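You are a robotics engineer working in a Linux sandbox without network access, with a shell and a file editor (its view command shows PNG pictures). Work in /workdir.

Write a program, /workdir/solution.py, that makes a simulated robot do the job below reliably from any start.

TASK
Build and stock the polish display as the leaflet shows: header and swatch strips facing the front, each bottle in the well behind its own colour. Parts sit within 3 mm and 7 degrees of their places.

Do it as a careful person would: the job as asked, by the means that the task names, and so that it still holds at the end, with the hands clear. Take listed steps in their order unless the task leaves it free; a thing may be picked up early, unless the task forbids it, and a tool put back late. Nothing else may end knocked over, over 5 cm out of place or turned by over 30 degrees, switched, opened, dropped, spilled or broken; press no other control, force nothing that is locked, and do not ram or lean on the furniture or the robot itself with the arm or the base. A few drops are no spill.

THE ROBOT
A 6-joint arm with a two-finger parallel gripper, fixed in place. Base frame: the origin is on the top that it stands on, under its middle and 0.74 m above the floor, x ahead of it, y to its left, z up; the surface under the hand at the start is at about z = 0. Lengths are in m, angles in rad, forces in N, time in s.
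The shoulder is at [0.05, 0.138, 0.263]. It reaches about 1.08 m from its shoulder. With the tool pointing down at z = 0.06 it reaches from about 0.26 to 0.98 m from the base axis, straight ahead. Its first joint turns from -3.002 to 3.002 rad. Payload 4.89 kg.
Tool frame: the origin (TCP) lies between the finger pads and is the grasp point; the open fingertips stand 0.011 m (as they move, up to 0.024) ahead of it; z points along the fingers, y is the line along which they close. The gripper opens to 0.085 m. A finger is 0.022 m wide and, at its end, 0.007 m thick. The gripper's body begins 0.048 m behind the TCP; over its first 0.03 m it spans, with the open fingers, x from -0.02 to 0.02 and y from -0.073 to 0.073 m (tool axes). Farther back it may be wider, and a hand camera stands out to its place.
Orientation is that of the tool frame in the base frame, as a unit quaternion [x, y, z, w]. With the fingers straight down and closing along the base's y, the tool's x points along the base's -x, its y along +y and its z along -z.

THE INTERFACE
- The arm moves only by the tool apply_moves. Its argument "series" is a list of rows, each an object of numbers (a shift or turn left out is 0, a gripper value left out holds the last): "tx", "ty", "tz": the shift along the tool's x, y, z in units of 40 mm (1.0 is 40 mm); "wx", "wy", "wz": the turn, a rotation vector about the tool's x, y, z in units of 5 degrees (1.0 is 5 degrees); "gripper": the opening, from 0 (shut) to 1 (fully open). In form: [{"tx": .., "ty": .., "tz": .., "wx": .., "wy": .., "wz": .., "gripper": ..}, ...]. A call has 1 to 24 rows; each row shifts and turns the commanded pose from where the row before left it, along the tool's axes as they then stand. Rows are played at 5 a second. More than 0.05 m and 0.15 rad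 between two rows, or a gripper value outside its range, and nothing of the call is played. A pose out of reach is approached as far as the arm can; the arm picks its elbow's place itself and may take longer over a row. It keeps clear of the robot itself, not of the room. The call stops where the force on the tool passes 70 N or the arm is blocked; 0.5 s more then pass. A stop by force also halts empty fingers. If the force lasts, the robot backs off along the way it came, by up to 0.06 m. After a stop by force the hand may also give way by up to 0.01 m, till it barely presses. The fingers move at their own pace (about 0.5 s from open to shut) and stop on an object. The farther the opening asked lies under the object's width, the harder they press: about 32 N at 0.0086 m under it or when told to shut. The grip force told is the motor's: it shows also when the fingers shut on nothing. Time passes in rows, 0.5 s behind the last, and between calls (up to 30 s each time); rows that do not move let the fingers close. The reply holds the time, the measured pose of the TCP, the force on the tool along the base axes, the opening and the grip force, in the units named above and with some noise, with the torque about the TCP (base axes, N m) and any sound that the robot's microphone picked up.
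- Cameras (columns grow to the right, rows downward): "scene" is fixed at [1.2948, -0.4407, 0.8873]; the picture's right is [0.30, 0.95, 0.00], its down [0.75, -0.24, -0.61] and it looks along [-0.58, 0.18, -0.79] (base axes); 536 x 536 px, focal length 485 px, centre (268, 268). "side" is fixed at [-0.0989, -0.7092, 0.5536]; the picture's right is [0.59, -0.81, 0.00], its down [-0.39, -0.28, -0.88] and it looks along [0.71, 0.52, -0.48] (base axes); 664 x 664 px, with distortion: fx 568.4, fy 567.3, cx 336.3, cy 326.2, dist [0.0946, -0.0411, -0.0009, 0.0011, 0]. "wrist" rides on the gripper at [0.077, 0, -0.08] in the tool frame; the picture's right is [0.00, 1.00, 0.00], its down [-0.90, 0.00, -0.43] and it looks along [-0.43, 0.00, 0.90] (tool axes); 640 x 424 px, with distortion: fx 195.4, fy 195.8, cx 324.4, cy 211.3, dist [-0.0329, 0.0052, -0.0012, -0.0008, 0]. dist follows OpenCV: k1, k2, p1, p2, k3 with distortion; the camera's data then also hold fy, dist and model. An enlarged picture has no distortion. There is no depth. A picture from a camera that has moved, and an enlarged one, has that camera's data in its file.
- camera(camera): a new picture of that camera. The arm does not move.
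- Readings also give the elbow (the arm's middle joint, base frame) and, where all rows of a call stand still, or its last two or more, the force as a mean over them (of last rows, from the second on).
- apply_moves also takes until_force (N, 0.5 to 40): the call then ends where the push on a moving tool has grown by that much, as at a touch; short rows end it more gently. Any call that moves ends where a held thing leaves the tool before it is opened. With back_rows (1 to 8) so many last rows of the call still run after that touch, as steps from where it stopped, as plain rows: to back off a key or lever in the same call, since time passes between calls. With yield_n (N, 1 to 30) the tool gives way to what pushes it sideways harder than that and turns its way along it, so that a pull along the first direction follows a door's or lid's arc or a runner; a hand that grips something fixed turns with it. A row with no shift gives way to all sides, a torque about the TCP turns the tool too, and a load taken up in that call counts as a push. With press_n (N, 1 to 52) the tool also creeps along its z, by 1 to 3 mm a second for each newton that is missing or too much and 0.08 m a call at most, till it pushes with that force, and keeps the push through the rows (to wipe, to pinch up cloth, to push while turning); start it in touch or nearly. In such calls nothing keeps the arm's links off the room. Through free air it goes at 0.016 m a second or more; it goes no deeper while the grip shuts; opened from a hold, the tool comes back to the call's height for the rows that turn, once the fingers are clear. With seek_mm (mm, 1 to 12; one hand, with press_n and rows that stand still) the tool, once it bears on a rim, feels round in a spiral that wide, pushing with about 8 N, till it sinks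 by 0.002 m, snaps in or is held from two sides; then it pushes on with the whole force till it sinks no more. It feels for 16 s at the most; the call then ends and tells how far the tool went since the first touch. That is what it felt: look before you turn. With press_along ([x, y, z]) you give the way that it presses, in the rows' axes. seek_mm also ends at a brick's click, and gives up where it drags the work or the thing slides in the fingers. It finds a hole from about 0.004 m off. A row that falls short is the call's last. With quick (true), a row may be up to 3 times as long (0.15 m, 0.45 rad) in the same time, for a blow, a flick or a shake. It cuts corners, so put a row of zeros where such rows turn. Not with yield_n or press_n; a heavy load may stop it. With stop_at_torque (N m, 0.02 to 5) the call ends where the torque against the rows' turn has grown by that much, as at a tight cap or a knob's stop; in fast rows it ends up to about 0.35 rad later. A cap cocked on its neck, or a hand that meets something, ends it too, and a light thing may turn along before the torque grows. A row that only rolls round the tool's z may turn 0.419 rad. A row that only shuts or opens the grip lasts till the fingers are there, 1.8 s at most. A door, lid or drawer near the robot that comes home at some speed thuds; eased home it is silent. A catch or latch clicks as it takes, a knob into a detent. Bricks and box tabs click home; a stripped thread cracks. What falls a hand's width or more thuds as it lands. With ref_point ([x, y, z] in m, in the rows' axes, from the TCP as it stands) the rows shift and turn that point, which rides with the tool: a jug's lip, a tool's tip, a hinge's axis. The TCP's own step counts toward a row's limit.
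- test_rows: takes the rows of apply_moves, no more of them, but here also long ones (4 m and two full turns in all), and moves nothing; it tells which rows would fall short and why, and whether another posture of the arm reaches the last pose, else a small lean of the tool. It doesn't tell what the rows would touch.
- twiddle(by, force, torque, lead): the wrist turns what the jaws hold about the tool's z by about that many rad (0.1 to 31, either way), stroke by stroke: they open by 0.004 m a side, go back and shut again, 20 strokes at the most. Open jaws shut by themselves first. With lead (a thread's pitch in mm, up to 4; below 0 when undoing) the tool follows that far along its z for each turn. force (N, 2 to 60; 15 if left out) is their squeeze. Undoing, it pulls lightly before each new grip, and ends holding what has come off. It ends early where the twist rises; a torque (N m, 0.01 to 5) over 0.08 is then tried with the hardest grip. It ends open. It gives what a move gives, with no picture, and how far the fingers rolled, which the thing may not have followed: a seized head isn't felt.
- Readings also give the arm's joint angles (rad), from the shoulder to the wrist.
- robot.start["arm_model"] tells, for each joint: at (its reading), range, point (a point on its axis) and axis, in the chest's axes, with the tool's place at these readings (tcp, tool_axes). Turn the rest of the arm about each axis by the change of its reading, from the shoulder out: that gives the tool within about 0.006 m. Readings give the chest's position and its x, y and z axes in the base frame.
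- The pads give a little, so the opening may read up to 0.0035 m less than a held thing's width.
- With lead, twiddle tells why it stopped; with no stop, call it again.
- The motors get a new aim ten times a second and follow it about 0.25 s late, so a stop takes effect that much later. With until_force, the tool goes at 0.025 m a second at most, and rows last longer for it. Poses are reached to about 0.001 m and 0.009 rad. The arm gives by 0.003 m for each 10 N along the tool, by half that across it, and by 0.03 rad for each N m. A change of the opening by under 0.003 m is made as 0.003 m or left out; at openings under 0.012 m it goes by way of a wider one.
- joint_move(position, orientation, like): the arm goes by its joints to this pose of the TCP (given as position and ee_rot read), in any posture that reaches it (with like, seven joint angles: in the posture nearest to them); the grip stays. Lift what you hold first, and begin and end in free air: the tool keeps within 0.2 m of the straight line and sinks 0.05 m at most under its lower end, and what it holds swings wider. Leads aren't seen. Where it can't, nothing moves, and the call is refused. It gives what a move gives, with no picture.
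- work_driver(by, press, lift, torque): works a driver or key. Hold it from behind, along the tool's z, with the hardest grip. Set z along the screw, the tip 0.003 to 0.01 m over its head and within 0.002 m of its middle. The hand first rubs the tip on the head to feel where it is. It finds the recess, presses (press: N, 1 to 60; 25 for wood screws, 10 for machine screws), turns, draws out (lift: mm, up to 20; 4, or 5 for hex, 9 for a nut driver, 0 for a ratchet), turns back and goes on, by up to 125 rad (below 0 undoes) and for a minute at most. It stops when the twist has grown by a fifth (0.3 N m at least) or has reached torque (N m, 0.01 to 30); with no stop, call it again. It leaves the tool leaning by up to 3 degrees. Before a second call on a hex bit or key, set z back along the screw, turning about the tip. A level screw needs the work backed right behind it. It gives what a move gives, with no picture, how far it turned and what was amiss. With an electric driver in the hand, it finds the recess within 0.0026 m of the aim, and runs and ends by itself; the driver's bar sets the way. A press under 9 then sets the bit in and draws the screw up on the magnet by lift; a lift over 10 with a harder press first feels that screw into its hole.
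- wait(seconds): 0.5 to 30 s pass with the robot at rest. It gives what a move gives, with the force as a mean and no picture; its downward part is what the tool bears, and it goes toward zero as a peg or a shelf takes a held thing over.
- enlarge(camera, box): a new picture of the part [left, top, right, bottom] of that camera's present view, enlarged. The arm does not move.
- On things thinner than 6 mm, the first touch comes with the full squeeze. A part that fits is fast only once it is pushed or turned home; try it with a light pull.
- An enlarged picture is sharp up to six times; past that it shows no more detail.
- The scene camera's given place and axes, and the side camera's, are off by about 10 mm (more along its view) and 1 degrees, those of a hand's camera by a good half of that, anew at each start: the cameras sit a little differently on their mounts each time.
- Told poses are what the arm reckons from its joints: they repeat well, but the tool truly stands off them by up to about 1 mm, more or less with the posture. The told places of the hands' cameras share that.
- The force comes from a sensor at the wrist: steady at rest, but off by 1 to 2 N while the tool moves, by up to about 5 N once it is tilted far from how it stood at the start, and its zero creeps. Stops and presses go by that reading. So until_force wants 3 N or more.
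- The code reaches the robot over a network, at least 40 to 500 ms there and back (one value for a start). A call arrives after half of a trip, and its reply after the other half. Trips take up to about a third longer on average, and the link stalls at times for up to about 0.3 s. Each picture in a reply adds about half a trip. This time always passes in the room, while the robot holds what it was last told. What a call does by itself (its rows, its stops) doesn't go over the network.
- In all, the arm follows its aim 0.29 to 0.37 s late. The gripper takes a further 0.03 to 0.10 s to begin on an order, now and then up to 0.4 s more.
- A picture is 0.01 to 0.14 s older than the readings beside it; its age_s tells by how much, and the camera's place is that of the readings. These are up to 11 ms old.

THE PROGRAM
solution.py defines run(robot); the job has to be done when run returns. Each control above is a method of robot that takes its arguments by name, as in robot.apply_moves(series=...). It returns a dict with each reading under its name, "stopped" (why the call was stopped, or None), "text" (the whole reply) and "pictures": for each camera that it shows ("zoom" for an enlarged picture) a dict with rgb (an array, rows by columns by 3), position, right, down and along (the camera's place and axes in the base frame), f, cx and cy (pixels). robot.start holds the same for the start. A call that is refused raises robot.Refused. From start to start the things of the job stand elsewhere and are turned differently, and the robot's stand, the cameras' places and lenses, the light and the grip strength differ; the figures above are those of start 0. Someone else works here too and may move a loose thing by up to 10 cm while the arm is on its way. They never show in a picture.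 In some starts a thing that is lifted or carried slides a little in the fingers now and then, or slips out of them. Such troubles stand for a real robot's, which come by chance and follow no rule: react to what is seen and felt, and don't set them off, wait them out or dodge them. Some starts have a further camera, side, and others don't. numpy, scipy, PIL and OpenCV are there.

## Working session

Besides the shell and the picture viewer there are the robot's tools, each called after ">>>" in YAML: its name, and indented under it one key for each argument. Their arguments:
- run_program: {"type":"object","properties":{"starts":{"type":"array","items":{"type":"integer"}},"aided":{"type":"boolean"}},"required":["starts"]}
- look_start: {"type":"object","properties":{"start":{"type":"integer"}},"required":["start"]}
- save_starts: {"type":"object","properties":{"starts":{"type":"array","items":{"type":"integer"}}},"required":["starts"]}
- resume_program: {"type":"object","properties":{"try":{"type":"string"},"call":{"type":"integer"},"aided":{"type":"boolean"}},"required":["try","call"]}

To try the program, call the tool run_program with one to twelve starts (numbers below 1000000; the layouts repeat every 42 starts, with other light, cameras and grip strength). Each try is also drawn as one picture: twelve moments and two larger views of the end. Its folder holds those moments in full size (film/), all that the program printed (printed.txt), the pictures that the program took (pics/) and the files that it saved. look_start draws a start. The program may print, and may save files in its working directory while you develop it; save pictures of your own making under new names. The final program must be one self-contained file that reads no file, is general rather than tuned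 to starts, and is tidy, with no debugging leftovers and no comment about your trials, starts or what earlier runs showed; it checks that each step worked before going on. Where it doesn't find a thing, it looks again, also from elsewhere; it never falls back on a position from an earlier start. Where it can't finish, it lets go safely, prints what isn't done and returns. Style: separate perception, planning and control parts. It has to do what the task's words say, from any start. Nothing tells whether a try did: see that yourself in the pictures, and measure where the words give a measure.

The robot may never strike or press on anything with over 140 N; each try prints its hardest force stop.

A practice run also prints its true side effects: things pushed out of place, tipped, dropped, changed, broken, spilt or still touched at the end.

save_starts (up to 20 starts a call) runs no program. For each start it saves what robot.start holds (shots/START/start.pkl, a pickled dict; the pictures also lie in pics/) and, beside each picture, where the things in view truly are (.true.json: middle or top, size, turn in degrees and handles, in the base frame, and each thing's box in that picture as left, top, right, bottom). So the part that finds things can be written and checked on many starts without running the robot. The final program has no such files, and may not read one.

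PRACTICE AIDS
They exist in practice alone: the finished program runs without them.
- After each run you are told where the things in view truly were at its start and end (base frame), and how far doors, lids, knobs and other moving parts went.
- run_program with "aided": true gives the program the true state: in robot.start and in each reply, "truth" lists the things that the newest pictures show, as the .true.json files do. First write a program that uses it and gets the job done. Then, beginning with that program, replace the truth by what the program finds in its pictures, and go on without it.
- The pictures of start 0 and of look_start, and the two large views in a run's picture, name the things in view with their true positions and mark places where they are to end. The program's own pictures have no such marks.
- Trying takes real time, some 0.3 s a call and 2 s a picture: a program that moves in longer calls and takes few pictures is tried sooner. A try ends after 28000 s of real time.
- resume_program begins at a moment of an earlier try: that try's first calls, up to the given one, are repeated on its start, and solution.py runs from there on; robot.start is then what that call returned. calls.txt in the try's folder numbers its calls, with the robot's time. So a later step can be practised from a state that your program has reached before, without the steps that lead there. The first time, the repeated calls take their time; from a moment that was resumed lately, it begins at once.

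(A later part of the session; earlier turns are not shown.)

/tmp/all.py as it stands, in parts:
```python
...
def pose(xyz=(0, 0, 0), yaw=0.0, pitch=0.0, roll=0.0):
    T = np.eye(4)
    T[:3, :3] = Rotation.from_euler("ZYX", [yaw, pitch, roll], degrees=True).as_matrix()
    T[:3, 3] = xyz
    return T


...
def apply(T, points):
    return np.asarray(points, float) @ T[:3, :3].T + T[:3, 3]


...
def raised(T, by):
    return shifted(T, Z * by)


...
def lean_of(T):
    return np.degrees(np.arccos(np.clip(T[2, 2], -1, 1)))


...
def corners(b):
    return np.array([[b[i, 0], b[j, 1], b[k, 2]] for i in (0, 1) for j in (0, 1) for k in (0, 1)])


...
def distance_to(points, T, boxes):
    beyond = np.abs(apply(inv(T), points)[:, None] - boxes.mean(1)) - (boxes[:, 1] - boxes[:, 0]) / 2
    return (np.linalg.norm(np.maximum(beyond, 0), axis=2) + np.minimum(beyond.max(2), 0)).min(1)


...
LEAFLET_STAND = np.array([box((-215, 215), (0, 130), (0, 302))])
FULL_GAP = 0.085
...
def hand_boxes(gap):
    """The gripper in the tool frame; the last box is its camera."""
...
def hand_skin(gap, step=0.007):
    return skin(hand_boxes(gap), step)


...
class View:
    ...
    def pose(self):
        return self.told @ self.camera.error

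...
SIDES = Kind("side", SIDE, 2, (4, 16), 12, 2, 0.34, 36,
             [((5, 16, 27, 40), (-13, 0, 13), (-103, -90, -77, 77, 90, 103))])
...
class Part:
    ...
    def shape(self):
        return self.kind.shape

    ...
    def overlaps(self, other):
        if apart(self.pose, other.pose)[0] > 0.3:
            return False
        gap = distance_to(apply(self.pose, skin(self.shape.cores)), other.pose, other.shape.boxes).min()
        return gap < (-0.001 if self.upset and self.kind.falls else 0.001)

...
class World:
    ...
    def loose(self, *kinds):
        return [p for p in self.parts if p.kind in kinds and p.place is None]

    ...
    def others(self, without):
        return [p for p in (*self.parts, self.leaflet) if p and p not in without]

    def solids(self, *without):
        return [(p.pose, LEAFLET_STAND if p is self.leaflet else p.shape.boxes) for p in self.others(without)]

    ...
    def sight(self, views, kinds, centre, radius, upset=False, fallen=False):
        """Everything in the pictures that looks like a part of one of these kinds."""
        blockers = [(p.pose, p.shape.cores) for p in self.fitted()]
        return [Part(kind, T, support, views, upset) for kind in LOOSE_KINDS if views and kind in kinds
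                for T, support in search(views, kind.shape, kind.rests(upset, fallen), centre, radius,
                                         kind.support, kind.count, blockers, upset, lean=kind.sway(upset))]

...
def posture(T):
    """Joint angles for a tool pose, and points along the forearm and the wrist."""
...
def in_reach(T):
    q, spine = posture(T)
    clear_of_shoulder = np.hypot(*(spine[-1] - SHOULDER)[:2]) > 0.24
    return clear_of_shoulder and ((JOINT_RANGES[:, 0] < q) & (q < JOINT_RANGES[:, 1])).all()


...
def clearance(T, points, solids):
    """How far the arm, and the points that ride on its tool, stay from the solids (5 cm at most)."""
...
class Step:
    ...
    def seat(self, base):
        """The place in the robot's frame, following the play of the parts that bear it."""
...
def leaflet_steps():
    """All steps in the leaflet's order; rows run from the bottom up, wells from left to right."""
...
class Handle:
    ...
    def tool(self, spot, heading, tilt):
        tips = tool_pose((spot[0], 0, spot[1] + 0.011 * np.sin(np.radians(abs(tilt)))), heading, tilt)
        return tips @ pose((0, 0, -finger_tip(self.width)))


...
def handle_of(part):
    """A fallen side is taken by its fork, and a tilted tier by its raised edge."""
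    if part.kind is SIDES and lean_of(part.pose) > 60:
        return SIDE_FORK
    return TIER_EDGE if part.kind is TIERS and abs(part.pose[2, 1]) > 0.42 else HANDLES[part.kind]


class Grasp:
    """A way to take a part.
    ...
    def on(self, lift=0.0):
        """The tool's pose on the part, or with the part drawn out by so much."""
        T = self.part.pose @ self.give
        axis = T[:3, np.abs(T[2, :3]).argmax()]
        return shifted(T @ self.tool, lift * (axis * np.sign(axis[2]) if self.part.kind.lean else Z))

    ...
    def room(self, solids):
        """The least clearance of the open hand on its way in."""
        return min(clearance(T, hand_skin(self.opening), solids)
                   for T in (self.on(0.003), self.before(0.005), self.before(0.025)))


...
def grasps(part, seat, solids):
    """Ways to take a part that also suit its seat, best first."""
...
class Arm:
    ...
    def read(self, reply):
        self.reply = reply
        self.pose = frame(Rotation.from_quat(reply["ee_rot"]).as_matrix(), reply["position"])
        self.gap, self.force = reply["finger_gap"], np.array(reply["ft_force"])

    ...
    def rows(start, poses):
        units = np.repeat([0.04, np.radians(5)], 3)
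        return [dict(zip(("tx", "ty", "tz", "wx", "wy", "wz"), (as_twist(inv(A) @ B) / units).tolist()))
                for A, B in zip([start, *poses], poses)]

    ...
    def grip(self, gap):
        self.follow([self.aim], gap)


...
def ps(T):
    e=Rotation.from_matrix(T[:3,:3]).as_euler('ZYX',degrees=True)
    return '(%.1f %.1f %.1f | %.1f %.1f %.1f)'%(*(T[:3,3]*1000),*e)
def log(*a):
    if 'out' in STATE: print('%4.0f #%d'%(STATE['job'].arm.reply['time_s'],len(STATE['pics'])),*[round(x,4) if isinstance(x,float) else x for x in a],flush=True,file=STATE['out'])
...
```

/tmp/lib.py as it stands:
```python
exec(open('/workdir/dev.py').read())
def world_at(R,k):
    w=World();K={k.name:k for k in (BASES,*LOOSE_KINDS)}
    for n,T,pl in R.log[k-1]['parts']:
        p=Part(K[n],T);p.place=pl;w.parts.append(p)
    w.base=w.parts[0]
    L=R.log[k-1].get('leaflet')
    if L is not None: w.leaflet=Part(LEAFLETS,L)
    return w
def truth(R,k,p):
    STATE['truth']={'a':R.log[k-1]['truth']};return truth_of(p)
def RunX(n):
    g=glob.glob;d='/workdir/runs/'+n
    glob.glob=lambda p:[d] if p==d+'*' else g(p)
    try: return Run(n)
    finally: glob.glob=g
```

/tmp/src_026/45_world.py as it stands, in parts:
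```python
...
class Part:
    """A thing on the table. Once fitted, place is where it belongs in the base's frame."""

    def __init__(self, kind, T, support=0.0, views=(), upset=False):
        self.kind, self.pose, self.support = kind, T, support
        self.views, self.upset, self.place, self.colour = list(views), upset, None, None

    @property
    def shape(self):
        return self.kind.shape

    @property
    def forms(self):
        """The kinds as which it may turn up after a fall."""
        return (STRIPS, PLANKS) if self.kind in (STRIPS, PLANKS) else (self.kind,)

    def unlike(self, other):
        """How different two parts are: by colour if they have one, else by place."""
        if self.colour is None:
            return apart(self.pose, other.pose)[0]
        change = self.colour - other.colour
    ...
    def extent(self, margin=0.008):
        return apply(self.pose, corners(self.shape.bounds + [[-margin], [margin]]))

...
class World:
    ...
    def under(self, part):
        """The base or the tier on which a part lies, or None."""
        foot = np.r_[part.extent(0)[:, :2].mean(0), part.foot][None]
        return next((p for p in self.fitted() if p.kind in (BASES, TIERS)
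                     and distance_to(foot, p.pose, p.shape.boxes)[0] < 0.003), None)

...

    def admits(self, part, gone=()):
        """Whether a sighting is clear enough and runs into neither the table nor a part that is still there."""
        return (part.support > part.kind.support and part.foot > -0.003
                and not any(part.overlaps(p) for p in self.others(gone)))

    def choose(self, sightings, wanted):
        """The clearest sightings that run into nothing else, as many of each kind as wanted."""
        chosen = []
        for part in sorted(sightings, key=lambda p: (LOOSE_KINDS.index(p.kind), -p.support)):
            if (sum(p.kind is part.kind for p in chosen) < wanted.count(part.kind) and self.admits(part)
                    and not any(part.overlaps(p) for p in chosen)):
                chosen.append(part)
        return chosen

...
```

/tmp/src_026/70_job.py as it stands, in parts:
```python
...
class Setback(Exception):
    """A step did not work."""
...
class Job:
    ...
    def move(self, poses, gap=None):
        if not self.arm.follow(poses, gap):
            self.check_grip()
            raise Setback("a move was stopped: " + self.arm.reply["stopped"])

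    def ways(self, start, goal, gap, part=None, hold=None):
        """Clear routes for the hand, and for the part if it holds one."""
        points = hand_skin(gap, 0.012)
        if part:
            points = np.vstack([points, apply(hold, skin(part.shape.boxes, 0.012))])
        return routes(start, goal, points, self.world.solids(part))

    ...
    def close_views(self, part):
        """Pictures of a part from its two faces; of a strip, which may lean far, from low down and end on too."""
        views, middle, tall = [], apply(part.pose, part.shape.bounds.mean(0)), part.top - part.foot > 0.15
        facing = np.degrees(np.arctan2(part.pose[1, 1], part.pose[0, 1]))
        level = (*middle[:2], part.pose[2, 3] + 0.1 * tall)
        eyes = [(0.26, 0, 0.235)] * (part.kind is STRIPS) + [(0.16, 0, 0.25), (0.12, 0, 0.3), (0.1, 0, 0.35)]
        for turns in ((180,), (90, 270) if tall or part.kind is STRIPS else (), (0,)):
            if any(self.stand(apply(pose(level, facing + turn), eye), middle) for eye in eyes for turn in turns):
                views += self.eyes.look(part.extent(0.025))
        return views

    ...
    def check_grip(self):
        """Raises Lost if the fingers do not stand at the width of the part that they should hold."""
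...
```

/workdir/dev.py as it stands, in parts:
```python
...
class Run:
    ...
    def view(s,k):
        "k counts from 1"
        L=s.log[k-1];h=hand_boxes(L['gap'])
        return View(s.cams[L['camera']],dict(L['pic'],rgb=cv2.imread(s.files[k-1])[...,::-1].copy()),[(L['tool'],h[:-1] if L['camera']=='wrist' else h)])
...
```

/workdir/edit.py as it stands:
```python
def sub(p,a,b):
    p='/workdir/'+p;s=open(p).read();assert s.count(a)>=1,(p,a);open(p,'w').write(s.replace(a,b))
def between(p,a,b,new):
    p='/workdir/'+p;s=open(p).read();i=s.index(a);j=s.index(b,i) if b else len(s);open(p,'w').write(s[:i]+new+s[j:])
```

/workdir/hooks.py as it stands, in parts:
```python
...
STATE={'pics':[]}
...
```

```bash
cd /workdir; for s in 17 20 29 36; do echo == $s; sed -n '/HOOK drop/,$p' runs/026_start$s/log.txt | grep -v "truth\|display (\|play \|in hand\|confirm" | cut -c1-200 | head -22; done
```

```text
== 17
 163 #43 HOOK drop right side 0.9
 172 #43   LOST at (581.3 263.9 152.7 | 128.7 0.2 -0.2) 0.0 None
 175 #43 SETBACK right side it is not in the fingers (580.1 265.5 299.1 | 128.6 -5.0 179.7) 0.022
 178 #43     TRUTH elsewhere stepped side [0.607, 0.326, 0.004] 138.0 90
 178 #43     TRUTH tilt stepped side [0.607, 0.326, 0.004] 138.0 90
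 182 #45   below (0.6 -0.2 -0.8 | 0.1 -0.6 -0.4) False 0.07
 192 #47 zone [0.58 0.26 0.21] ['side'] [('side', 0.58), ('side', 0.34)]
 230 #51   study side (569.9 283.8 4.4 | 138.3 -0.3 90.0) 0.5608 True None
 230 #51   found again side (569.9 283.8 4.4 | 138.3 -0.3 90.0) 0.56 None None
 230 #51   seated (14.7 -32.0 -2.1 | 1.6 -0.3 90.0) 0.07 [  2.23 108.04  90.01]
 230 #51 SETBACK right side there is no way to take it (743.0 235.0 175.0 | -140.1 0.4 179.6) 0.022
 238 #53 zone [0.61 0.33 0.  ] ['side'] [('side', 0.59)]
 277 #57   study side (569.9 283.8 4.3 | 138.3 -0.1 89.9) 0.5717 True None
 277 #57   found again side (569.9 283.8 4.3 | 138.3 -0.1 89.9) 0.57 None None
 277 #57   seated (14.6 -32.0 -2.3 | 1.5 -0.2 89.9) 0.07 [  1.92 108.06  89.86]
 277 #57 SETBACK right side there is no way to take it (769.0 311.8 176.1 | 100.2 0.9 -179.7) 0.022
 287 #59 zone [0.61 0.33 0.  ] ['side'] [('side', 0.61)]
 327 #63   study side (569.9 284.0 4.1 | 138.3 -0.2 89.9) 0.5754 True None
 327 #63   found again side (569.9 284.0 4.1 | 138.3 -0.2 89.9) 0.58 None None
 327 #63   seated (14.8 -32.1 -2.4 | 1.5 -0.2 89.9) 0.07 [  1.82 108.3   89.94]
 327 #63 SETBACK right side there is no way to take it (689.7 457.9 181.4 | 160.1 4.2 179.8) 0.022
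 337 #65 zone [0.61 0.33 0.  ] ['side'] [('side', 0.6)]
== 20
 197 #44 HOOK drop right side 0.9
 208 #44   LOST at (714.3 -202.9 154.4 | 82.6 -0.3 -0.0) 0.0 None
 211 #44 SETBACK right side it is not in the fingers (714.1 -205.8 300.1 | 82.4 -15.2 -179.7) 0.0221
 215 #44     TRUTH elsewhere stepped side [0.777, -0.114, 0.017] 106.0 80
 215 #44     TRUTH tilt stepped side [0.777, -0.114, 0.017] 106.0 80
 215 #44     TRUTH elsewhere header panel [0.923, -0.164, 0.064] -1.0 12
 215 #44     TRUTH tilt header panel [0.923, -0.164, 0.064] -1.0 12
 220 #46   below (-0.9 -3.4 16.9 | 0.0 -0.0 13.5) False 0.22
 232 #48 zone [ 0.71 -0.2   0.21] ['side'] [('side', 0.65)]
 273 #50 zone [ 0.71 -0.2   0.21] ['side'] [('side', 0.59), ('side', 0.59), ('side', 0.36)]
 313 #52 zone [ 0.58 -0.1   0.  ] ['side'] [('side', 0.62), ('side', 0.45), ('side', 0.43), ('side', 0.41), ('side', 0.35), ('side', 0.35)]
 359 #56   study side (708.3 -197.0 16.2 | 90.3 0.3 64.7) 0.1741 True None
 378 #58 zone [ 0.25 -0.13  0.  ] ['side'] [('side', 0.72), ('side', 0.41), ('side', 0.39), ('side', 0.35)]
 420 #62   study side (454.4 -186.2 19.2 | 91.3 -0.9 4.0) 0.1523 True None
 431 #64 zone [ 0.91 -0.13  0.  ] ['side'] [('side', 0.57)]
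 472 #66 zone [ 0.58 -0.38  0.  ] ['side'] [('side', 0.6)]
 512 #68 zone [ 0.25 -0.43  0.  ] ['side'] []
 553 #70 zone [ 0.91 -0.43  0.  ] ['side'] []
 592 #72   below (-2.8 -4.6 17.7 | 0.8 1.3 8.6) False 0.18
 604 #74 zone [ 0.71 -0.2   0.21] ['side'] [('side', 0.64), ('side', 0.35)]
 650 #78   study side (789.2 -172.5 4.5 | -90.5 2.4 10.5) 0.1484 True None
 659 #80 zone [ 0.71 -0.2   0.21] ['side'] [('side', 0.59), ('side', 0.58), ('side', 0.35)]
== 29
 131 #32 HOOK drop left side 0.75
 144 #32   LOST at (794.2 -214.0 153.5 | -152.7 -0.3 0.4) 0.0 None
 146 #32 SETBACK left side it is not in the fingers (791.8 -214.2 298.8 | -152.7 -5.4 -179.4) 0.022
 150 #32     TRUTH elsewhere stepped side [0.847, -0.283, 0.032] -137.0 79
 150 #32     TRUTH tilt stepped side [0.847, -0.283, 0.032] -137.0 79
 154 #34 zone [ 0.79 -0.21  0.21] ['side'] [('side', 0.48)]
 203 #38   study side (808.3 -241.6 20.9 | -136.9 -2.0 -79.3) 0.5234 True None
 203 #38   found again side (808.3 -241.6 20.9 | -136.9 -2.0 -79.3) 0.52 None None
 203 #38   seated (31.5 55.8 16.0 | -52.0 -2.0 -79.3) 0.57 [ 22.15 121.7   93.22]
 203 #38 SETBACK left side there is no way to take it (837.0 -413.2 237.3 | 20.4 -4.0 179.9) 0.022
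 212 #40 zone [ 0.85 -0.28  0.03] ['side'] [('side', 0.51)]
 250 #44   study side (808.1 -241.6 20.8 | -136.8 -2.1 -79.3) 0.5594 True None
 250 #44   found again side (808.1 -241.6 20.8 | -136.8 -2.1 -79.3) 0.56 None None
 250 #44   seated (31.4 55.5 15.9 | -52.0 -2.0 -79.4) 0.57 [ 22.15 121.53  93.27]
 250 #44 SETBACK left side there is no way to take it (838.5 -411.1 237.9 | 20.1 -3.1 -179.8) 0.022
 258 #46 zone [ 0.85 -0.28  0.03] ['side'] [('side', 0.52)]
 296 #50   study side (808.1 -241.5 20.8 | -136.8 -2.1 -79.4) 0.5463 True None
 296 #50   found again side (808.1 -241.5 20.8 | -136.8 -2.1 -79.4) 0.55 None None
 296 #50   seated (31.4 55.5 16.0 | -52.0 -2.0 -79.4) 0.57 [ 22.17 121.5   93.3 ]
 296 #50 SETBACK left side there is no way to take it (841.2 -410.1 238.8 | 20.2 -2.3 -179.7) 0.022
 305 #52 zone [ 0.85 -0.28  0.03] ['side'] [('side', 0.53)]
 343 #56   study side (808.3 -241.8 20.8 | -136.9 -2.0 -79.3) 0.5616 True None
== 36
 314 #66 HOOK drop right side 0.35
 319 #66   LOST at (839.8 -269.5 153.7 | 11.0 -0.2 0.1) 0.0 stopped in row 9: the held thing left the tool; the commanded pose is now the measured one
 322 #66 SETBACK right side it is not in the fingers (838.5 -269.5 300.8 | 10.8 -10.0 -179.8) 0.022
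 326 #66     TRUTH elsewhere stepped side [0.838, -0.234, 0.062] 8.0 40
 326 #66     TRUTH tilt stepped side [0.838, -0.234, 0.062] 8.0 40
 326 #66     TRUTH tilt header panel [0.898, -0.193, 0.064] -4.0 13
 330 #68 zone [ 0.84 -0.27  0.21] ['side', 'header'] [('header', 0.5)]
 374 #72   print [0.63 0.05]
 374 #72   study header (897.0 -205.2 4.2 | -3.7 -0.0 -12.5) 0.421 True None
 374 #72   found again header (897.0 -205.2 4.2 | -3.7 -0.0 -12.5) 0.42 None None
 384 #74 zone [ 0.84 -0.27  0.21] ['side'] [('side', 0.35)]
 424 #76 zone [ 0.6  -0.38 -0.  ] ['side'] [('side', 0.5), ('side', 0.39)]
 464 #80   study side (762.8 -262.5 14.3 | 84.7 4.0 65.9) 0.1489 True None
 474 #82 zone [ 0.27 -0.4   0.  ] ['side'] [('side', 0.72), ('side', 0.46)]
 514 #84 zone [ 0.92 -0.29 -0.  ] ['side'] []
 554 #86 zone [ 0.56 -0.1  -0.  ] ['side'] [('side', 0.48)]
 601 #88 zone [ 0.22 -0.11 -0.  ] ['side'] [('side', 0.53)]
 643 #90 zone [ 0.87  0.   -0.  ] ['side'] []
 683 #92 zone [ 0.84 -0.27  0.21] ['side'] []
 722 #94 zone [ 0.84 -0.27  0.21] ['side'] []
 762 #96 zone [ 0.6  -0.38 -0.  ] ['side'] [('side', 0.51), ('side', 0.42)]
 802 #100   study side (764.4 -266.4 10.7 | -94.2 -1.1 -63.0) 0.1696 True None
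```

```bash
cd /workdir; cat > /tmp/d13.py <<'E'
exec(open('/tmp/lib.py').read())
ims=[]
for n,k in (('4',45),('17',47),('20',48),('29',34),('36',68),('13',77),('14',68),('14',67)):
    R=RunX('026_start'+n);im=R.view(k).rgb;ims.append(cv2.resize(im,(480,int(480*im.shape[0]/im.shape[1]))))
    print(n,[(t['name'],t['centre'],t['yaw'],t['tilt']) for t in R.log[k-1]['truth'] if t['tilt']>3 or (n in('13','14') and 'tier' in t['name'])])
H=max(i.shape[0] for i in ims);ims=[np.pad(i,((0,H-i.shape[0]),(0,4),(0,0))) for i in ims]
cv2.imwrite('/tmp/m.png',np.vstack([np.hstack(ims[:4]),np.hstack(ims[4:])])[...,::-1])
E
python /tmp/d13.py
```

```text
4 [('stepped side', [0.724, -0.276, 0.024], -155.0, 90), ('header panel', [0.968, -0.157, 0.064], -3.0, 12)]
17 [('stepped side', [0.607, 0.326, 0.004], 138.0, 90)]
20 [('stepped side', [0.777, -0.114, 0.017], 106.0, 80), ('header panel', [0.923, -0.164, 0.064], -1.0, 12)]
29 [('stepped side', [0.847, -0.283, 0.032], -137.0, 79)]
36 [('stepped side', [0.838, -0.234, 0.062], 8.0, 40), ('header panel', [0.898, -0.193, 0.064], -4.0, 13)]
13 [('display tier', [0.956, -0.41, 0.023], 2.0, 0), ('display tier', [0.66, -0.355, 0.019], 6.0, 167), ('cream swatch strip', [0.641, -0.371, 0.014], 0.0, 77)]
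14 [('display tier', [1.002, -0.417, 0.023], 6.0, 0), ('display tier', [0.739, -0.329, 0.025], -14.0, 166), ('cream swatch strip', [0.684, -0.366, 0.016], -1.0, 33)]
14 [('display tier', [1.002, -0.417, 0.023], 6.0, 0), ('display tier', [0.739, -0.329, 0.025], -14.0, 166), ('cream swatch strip', [0.684, -0.366, 0.016], -1.0, 33)]
```

View /tmp/m.png

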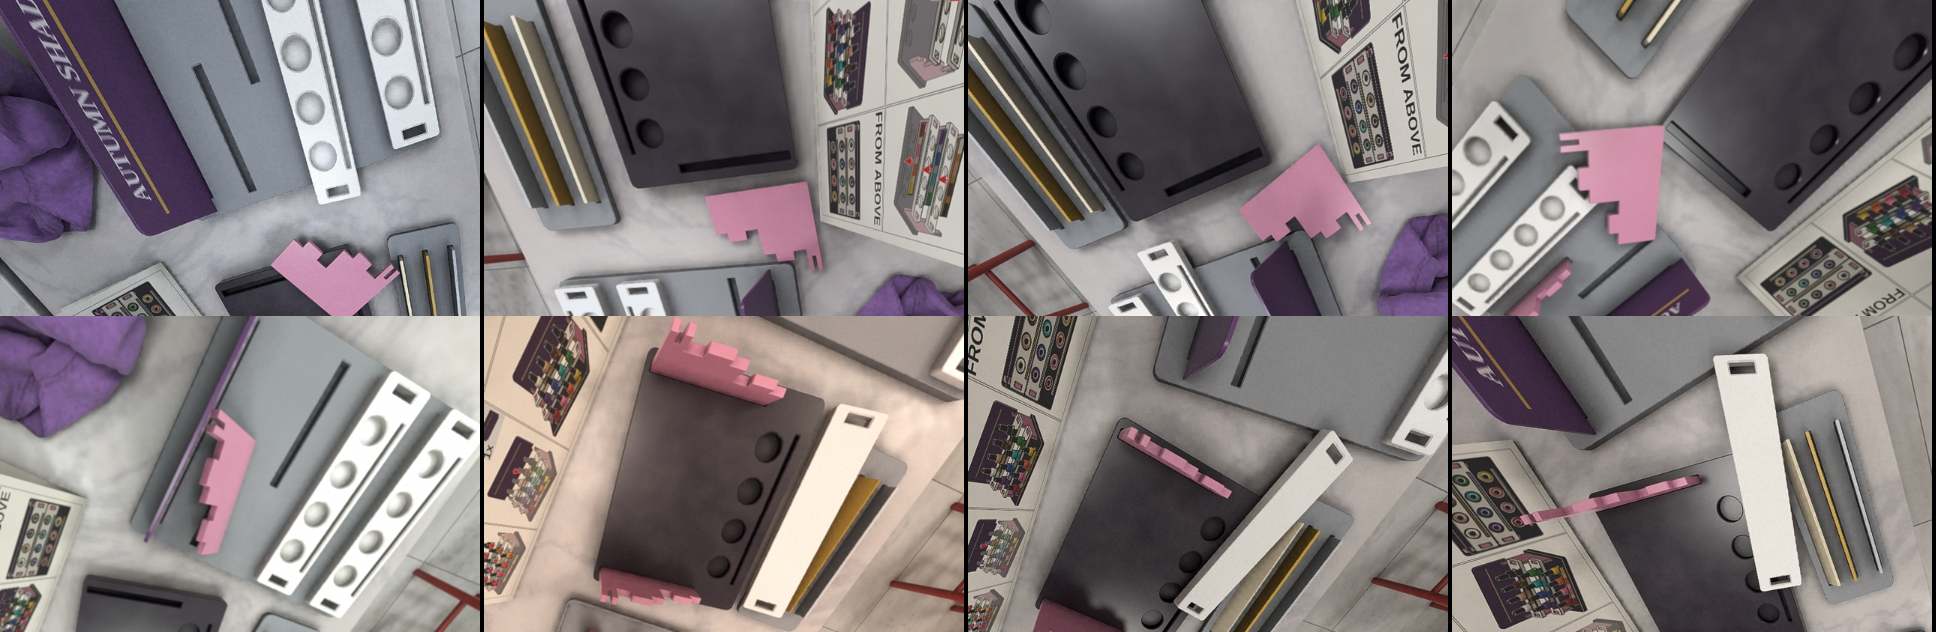

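```bash
cd /workdir; cat > /tmp/d14.py <<'E'
exec(open('/tmp/lib.py').read())
steps=leaflet_steps()
for n,k,si,T in (('4',60,1,pose((.6996,-.2234,.0242),-154.7,-.1,-90.4)),('17',53,1,pose((.5699,.2838,.0044),138.3,-.3,90)),('29',40,0,pose((.8083,-.2416,.0209),-136.9,-2,-79.3))):
    R=RunX('026_start'+n);w=world_at(R,k);p=[q for q in w.loose(SIDES) if lean_of(q.pose)>60][0];S=w.solids(p);seat=w.base.pose@steps[si].place
    h=handle_of(p);outline=np.vstack([corners(b) for b in hand_boxes(h.opening)])
    print('==',n,ps(p.pose),p.foot,len(list(grasps(p,seat,S))))
    for bed in h.beds:
        if (p.pose@bed)[2,2]<-0.3: continue
        for heading,tilt in product((0,180),range(-45,46,15)):
            g=Grasp(p,h,bed,h.tool(h.spots[0],heading,tilt),np.eye(4));G=g.on();se=seat@g.tool
            print(heading,tilt,'reach',in_reach(G),in_reach(raised(G,.08)),'floor %.1f'%((apply(G,outline)[:,2].min()-p.foot)*1000),'room %.1f'%(g.room(S)*1000),'| seat lean %.0f'%(180-lean_of(se)),in_reach(se),'%.1f'%(clearance(se,hand_skin(h.opening),S)*1000),np.degrees(posture(G)[0]).round(),np.degrees(posture(se)[0]).round())
R=RunX('026_start20');w=world_at(R,48);p=w.loose(SIDES)[0];V=[R.view(47),R.view(48)]
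for s in w.sight(V,[SIDES],p.pose[:3,3],0.17,True,True):
    print(ps(s.pose),s.support,s.foot,[(q.kind.name,ps(q.pose)) for q in w.others([p]) if s.overlaps(q)])
E
python /tmp/d14.py
```

```text
== 4 (699.6 -223.4 24.2 | -154.66 -0.13 -90.44) 0.01916511728891785 0
0 -45 reach True True floor 1.1 room -0.8 | seat lean 45 True 20.5 [ -44.   76.   27.   59.   76. -165.] [-17.  74.  19.  48. 100. -10.]
0 -30 reach True True floor 1.1 room -1.4 | seat lean 60 False -1.6 [ -43.   62.   53.   86.   79. -161.] [-16.  86.   0.  26. 101.  -7.]
0 -15 reach True True floor 1.2 room -1.8 | seat lean 75 False -11.8 [ -41.   53.   70.  109.   84. -157.] [-16.  89.   0.  15. 102.  -3.]
0 0 reach True True floor 1.2 room -1.6 | seat lean 90 False -55.4 [ -39.   48.   84.  131.   90. -154.] [-16.  93.   0.   3. 103.   0.]
0 15 reach True True floor 1.4 room 0.1 | seat lean 105 False -58.6 [ -36.   46.   95.  153.   97. -152.] [-16.  98.   0.  -8. 102.   3.]
0 30 reach True True floor 1.3 room 4.0 | seat lean 120 False -64.4 [ -33.   47.  102.  175.  105. -152.] [-16. 102.   0. -19. 101.   7.]
0 45 reach True True floor 1.2 room -16.5 | seat lean 135 False -48.9 [ -30.   53.  105.  197.  113. -154.] [-17. 106.   0. -30. 100.  10.]
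180 -45 reach True True floor 1.2 room -16.5 | seat lean 135 False -48.9 [-30.  53. 105. 197. 113.  26.] [ -17.  106.    0.  -30.  100. -170.]
180 -30 reach True True floor 1.3 room 4.0 | seat lean 120 False -64.4 [-33.  47. 102. 175. 105.  28.] [ -16.  102.    0.  -19.  101. -173.]
180 -15 reach True True floor 1.4 room 0.1 | seat lean 105 False -58.6 [-36.  46.  95. 153.  97.  28.] [ -16.   98.    0.   -8.  102. -177.]
180 0 reach True True floor 1.2 room -1.6 | seat lean 90 False -55.4 [-39.  48.  84. 131.  90.  26.] [ -16.   93.    0.    3.  103. -180.]
180 15 reach True True floor 1.2 room -1.8 | seat lean 75 False -11.8 [-41.  53.  70. 109.  84.  23.] [-16.  89.   0.  15. 102. 177.]
180 30 reach True True floor 1.1 room -1.4 | seat lean 60 False -0.3 [-43.  62.  53.  86.  79.  19.] [-16.  86.   0.  26. 101. 173.]
180 45 reach True True floor 1.1 room -0.8 | seat lean 45 True -0.1 [-44.  76.  27.  59.  76.  15.] [-17.  74.  19.  48. 100. 170.]
== 17 (569.9 283.8 4.4 | 138.33 -0.25 90.01) 0.00012944958772640944 0
0 -45 reach True True floor 1.3 room -2.0 | seat lean 45 True 50.0 [ 30.  71.  40.  67. 103. 167.] [  3.  31. 144. 211.  60. 145.]
0 -30 reach True True floor 1.3 room -2.0 | seat lean 60 True 13.5 [ 29.  58.  63.  92.  99. 163.] [ -3.  48. 145. 242.  49. 149.]
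0 -15 reach True True floor 1.4 room -2.0 | seat lean 75 False -34.1 [ 27.  50.  80. 116.  95. 159.] [ -7.  65. 139. 269.  39. 161.]
0 0 reach True True floor 1.4 room -1.3 | seat lean 90 False -55.2 [ 25.  45.  95. 139.  90. 157.] [ -8.  75. 127. 292.  35. 180.]
0 15 reach True True floor 1.4 room -2.9 | seat lean 105 False -52.5 [ 22.  43. 107. 163.  83. 155.] [  -7.   82.  115.  311.   39. -161.]
0 30 reach True True floor 1.3 room -9.2 | seat lean 120 False -38.7 [ 19.  45. 116. 187.  76. 154.] [  -3.   87.  103.  321.   49. -150.]
0 45 reach True True floor 1.3 room -18.7 | seat lean 135 False -68.1 [ 16.  52. 120. 213.  67. 156.] [   2.   91.   90.  326.   60. -145.]
180 -45 reach True True floor 1.3 room -18.7 | seat lean 135 False -68.1 [ 16.  52. 120. 213.  67. -24.] [  2.  91.  90. 326.  60.  35.]
180 -30 reach True True floor 1.3 room -9.2 | seat lean 120 False -38.7 [ 19.  45. 116. 187.  76. -26.] [ -3.  87. 103. 321.  49.  30.]
180 -15 reach True True floor 1.4 room -2.9 | seat lean 105 False -52.5 [ 22.  43. 107. 163.  83. -25.] [ -7.  82. 115. 311.  39.  19.]
180 0 reach True True floor 1.4 room -1.3 | seat lean 90 False -55.2 [ 25.  45.  95. 139.  90. -23.] [ -8.  75. 127. 292.  35.  -0.]
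180 15 reach True True floor 1.4 room -2.0 | seat lean 75 False -34.1 [ 27.  50.  80. 116.  95. -21.] [ -7.  65. 139. 269.  39. -19.]
180 30 reach True True floor 1.3 room -2.0 | seat lean 60 True 13.5 [ 29.  58.  63.  92.  99. -17.] [ -3.  48. 145. 242.  49. -31.]
180 45 reach True True floor 1.3 room -2.0 | seat lean 45 True 40.8 [ 30.  71.  40.  67. 103. -13.] [  3.  31. 144. 211.  60. -35.]
== 29 (808.3 -241.6 20.9 | -136.85 -2.02 -79.27) 0.014646676518128267 0
0 -45 reach False False floor 24.6 room 14.0 | seat lean 45 True 50.0 [ -35.   86.    0.   52.   85. -169.] [-43.  42. 108. 184.  58. 142.]
0 -30 reach False False floor 25.0 room 14.8 | seat lean 60 True 22.6 [ -34.   86.    0.   66.   88. -167.] [-46.  50. 109. 207.  47. 148.]
0 -15 reach True True floor 25.3 room 14.3 | seat lean 75 True -44.4 [ -33.   67.   41.  103.   91. -166.] [-48.  62. 104. 232.  39. 161.]
0 0 reach True True floor 21.2 room 11.8 | seat lean 90 False -62.8 [ -32.   59.   62.  131.   95. -166.] [-49.  73.  92. 255.  36. 180.]
0 15 reach True True floor 21.3 room 13.8 | seat lean 105 False -59.2 [ -31.   56.   75.  156.   99. -166.] [ -48.   83.   78.  275.   39. -161.]
0 30 reach True True floor 21.4 room 14.0 | seat lean 120 False -43.0 [ -29.   58.   83.  180.  103. -168.] [ -46.   92.   62.  287.   47. -148.]
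0 45 reach True True floor 21.6 room 13.3 | seat lean 135 False -33.3 [ -28.   64.   85.  203.  106. -171.] [ -43.  101.   43.  290.   58. -142.]
180 -45 reach True True floor 0.5 room -0.7 | seat lean 135 False -33.3 [-28.  64.  85. 203. 106.   9.] [-43. 101.  43. 290.  58.  38.]
180 -30 reach True True floor 21.4 room 14.0 | seat lean 120 False -43.0 [-29.  58.  83. 180. 103.  12.] [-46.  92.  62. 287.  47.  32.]
180 -15 reach True True floor 21.3 room 13.8 | seat lean 105 False -59.2 [-31.  56.  75. 156.  99.  14.] [-48.  83.  78. 275.  39.  19.]
180 0 reach True True floor 21.2 room 11.8 | seat lean 90 True -62.8 [-32.  59.  62. 131.  95.  14.] [-49.  73.  92. 255.  36.  -0.]
180 15 reach True True floor 25.3 room 14.3 | seat lean 75 True -44.4 [-33.  67.  41. 103.  91.  14.] [-48.  62. 104. 232.  39. -19.]
180 30 reach False False floor 25.0 room 14.8 | seat lean 60 True 22.6 [-34.  86.   0.  66.  88.  13.] [-46.  50. 109. 207.  47. -32.]
180 45 reach False False floor 24.6 room 14.0 | seat lean 45 True 50.0 [-35.  86.   0.  52.  85.  11.] [-43.  42. 108. 184.  58. -38.]
(722.9 -130.1 7.5 | 105.85 2.65 80.15) 0.6442229892746381 0.000541006919535173 [('leaflet', '(547.4 -45.6 1.6 | -4.48 -0.25 -29.81)')]
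```

```bash
cd /workdir; cat > /tmp/e1.py <<'E'
from edit import *
between('src/45_world.py','''    def admits(self''','''    def choose(self''','''    def admits(self, part, gone=()):
        """Whether a sighting is clear enough and runs into neither the table nor anything that is still there."""
        if self.leaflet and distance_to(part.middle[None], self.leaflet.pose, LEAFLET_STAND)[0] < 0:
            return False
        return (part.support > part.kind.support and part.foot > -0.003
                and not any(part.overlaps(p) for p in self.parts if p not in gone))

''')
sub('src/45_world.py','''    @property
    def foot(self):''','''    @property
    def middle(self):
        return apply(self.pose, self.shape.bounds.mean(0))

    @property
    def foot(self):''')
sub('src/70_job.py','apply(part.pose, part.shape.bounds.mean(0))','part.middle')
sub('src/45_world.py','np.r_[part.extent(0)[:, :2].mean(0), part.foot][None]','np.r_[part.middle[:2], part.foot][None]')
E
PYTHONPATH=/workdir python /tmp/e1.py
cat > hooks6.py <<'E'
def AFTER_SURVEY(job):
    mode=STATE['mode'];rng=np.random.default_rng(mode)
    log('HOOK mode',mode)
    pick,assign=job.pick,job.assign
    targets=TARGETS(rng)
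    def dropping(step,*args):
        turn=pick(step,*args);k=job.steps.index(step)
        if k in targets:
            f=targets.pop(k);a=job.arm
            goal=raised(step.seat(job.world.base.pose)@turn@inv(job.hold),step.kind.hover)
            path=next(job.ways(a.aim,goal,a.gap,job.held,job.hold))
            n=int(f*(len(path)-1));log('HOOK drop',step.name,f,n,len(path))
            if n>16: job.move(path[:n-16]);path=path[n-16:];n=16
            path=path[:n+3];rows=a.rows(a.aim,path);rows[n]['gripper']=(a.gap+0.008)/FULL_GAP
            a.read(a.robot.apply_moves(series=rows));a.aim=a.pose
            a.grip(0);job.check_grip()
        return turn
    def upto(kind):
        if kind is LAST: raise Setback('so far only')
        assign(kind)
    job.pick,job.assign=dropping,upto
_DEV=DEV
def DEV(job,robot):
    STATE['mode']=int(robot.start['pictures']['scene']['rgb'].sum())%1000
    return _DEV(job,robot)
LAST=None
def TARGETS(rng): return {k+int(rng.integers(4)):float(rng.uniform(0.1,1)) for k in (7,11,15)}
E
python build.py hooks.py hooks6.py; cat > /tmp/ev.sh <<'E'
#!/bin/bash
# ev.sh run start : lines about troubles
grep -a "HOOK\|LOST\|SETBACK\|TRUTH\|zone\|found again\|below\|STOPPED\|END\|study\|raked" /workdir/runs/$1_start$2/log.txt | cut -c1-${3:-170}
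E
chmod +x /tmp/ev.sh
```

```text
(no output)
```

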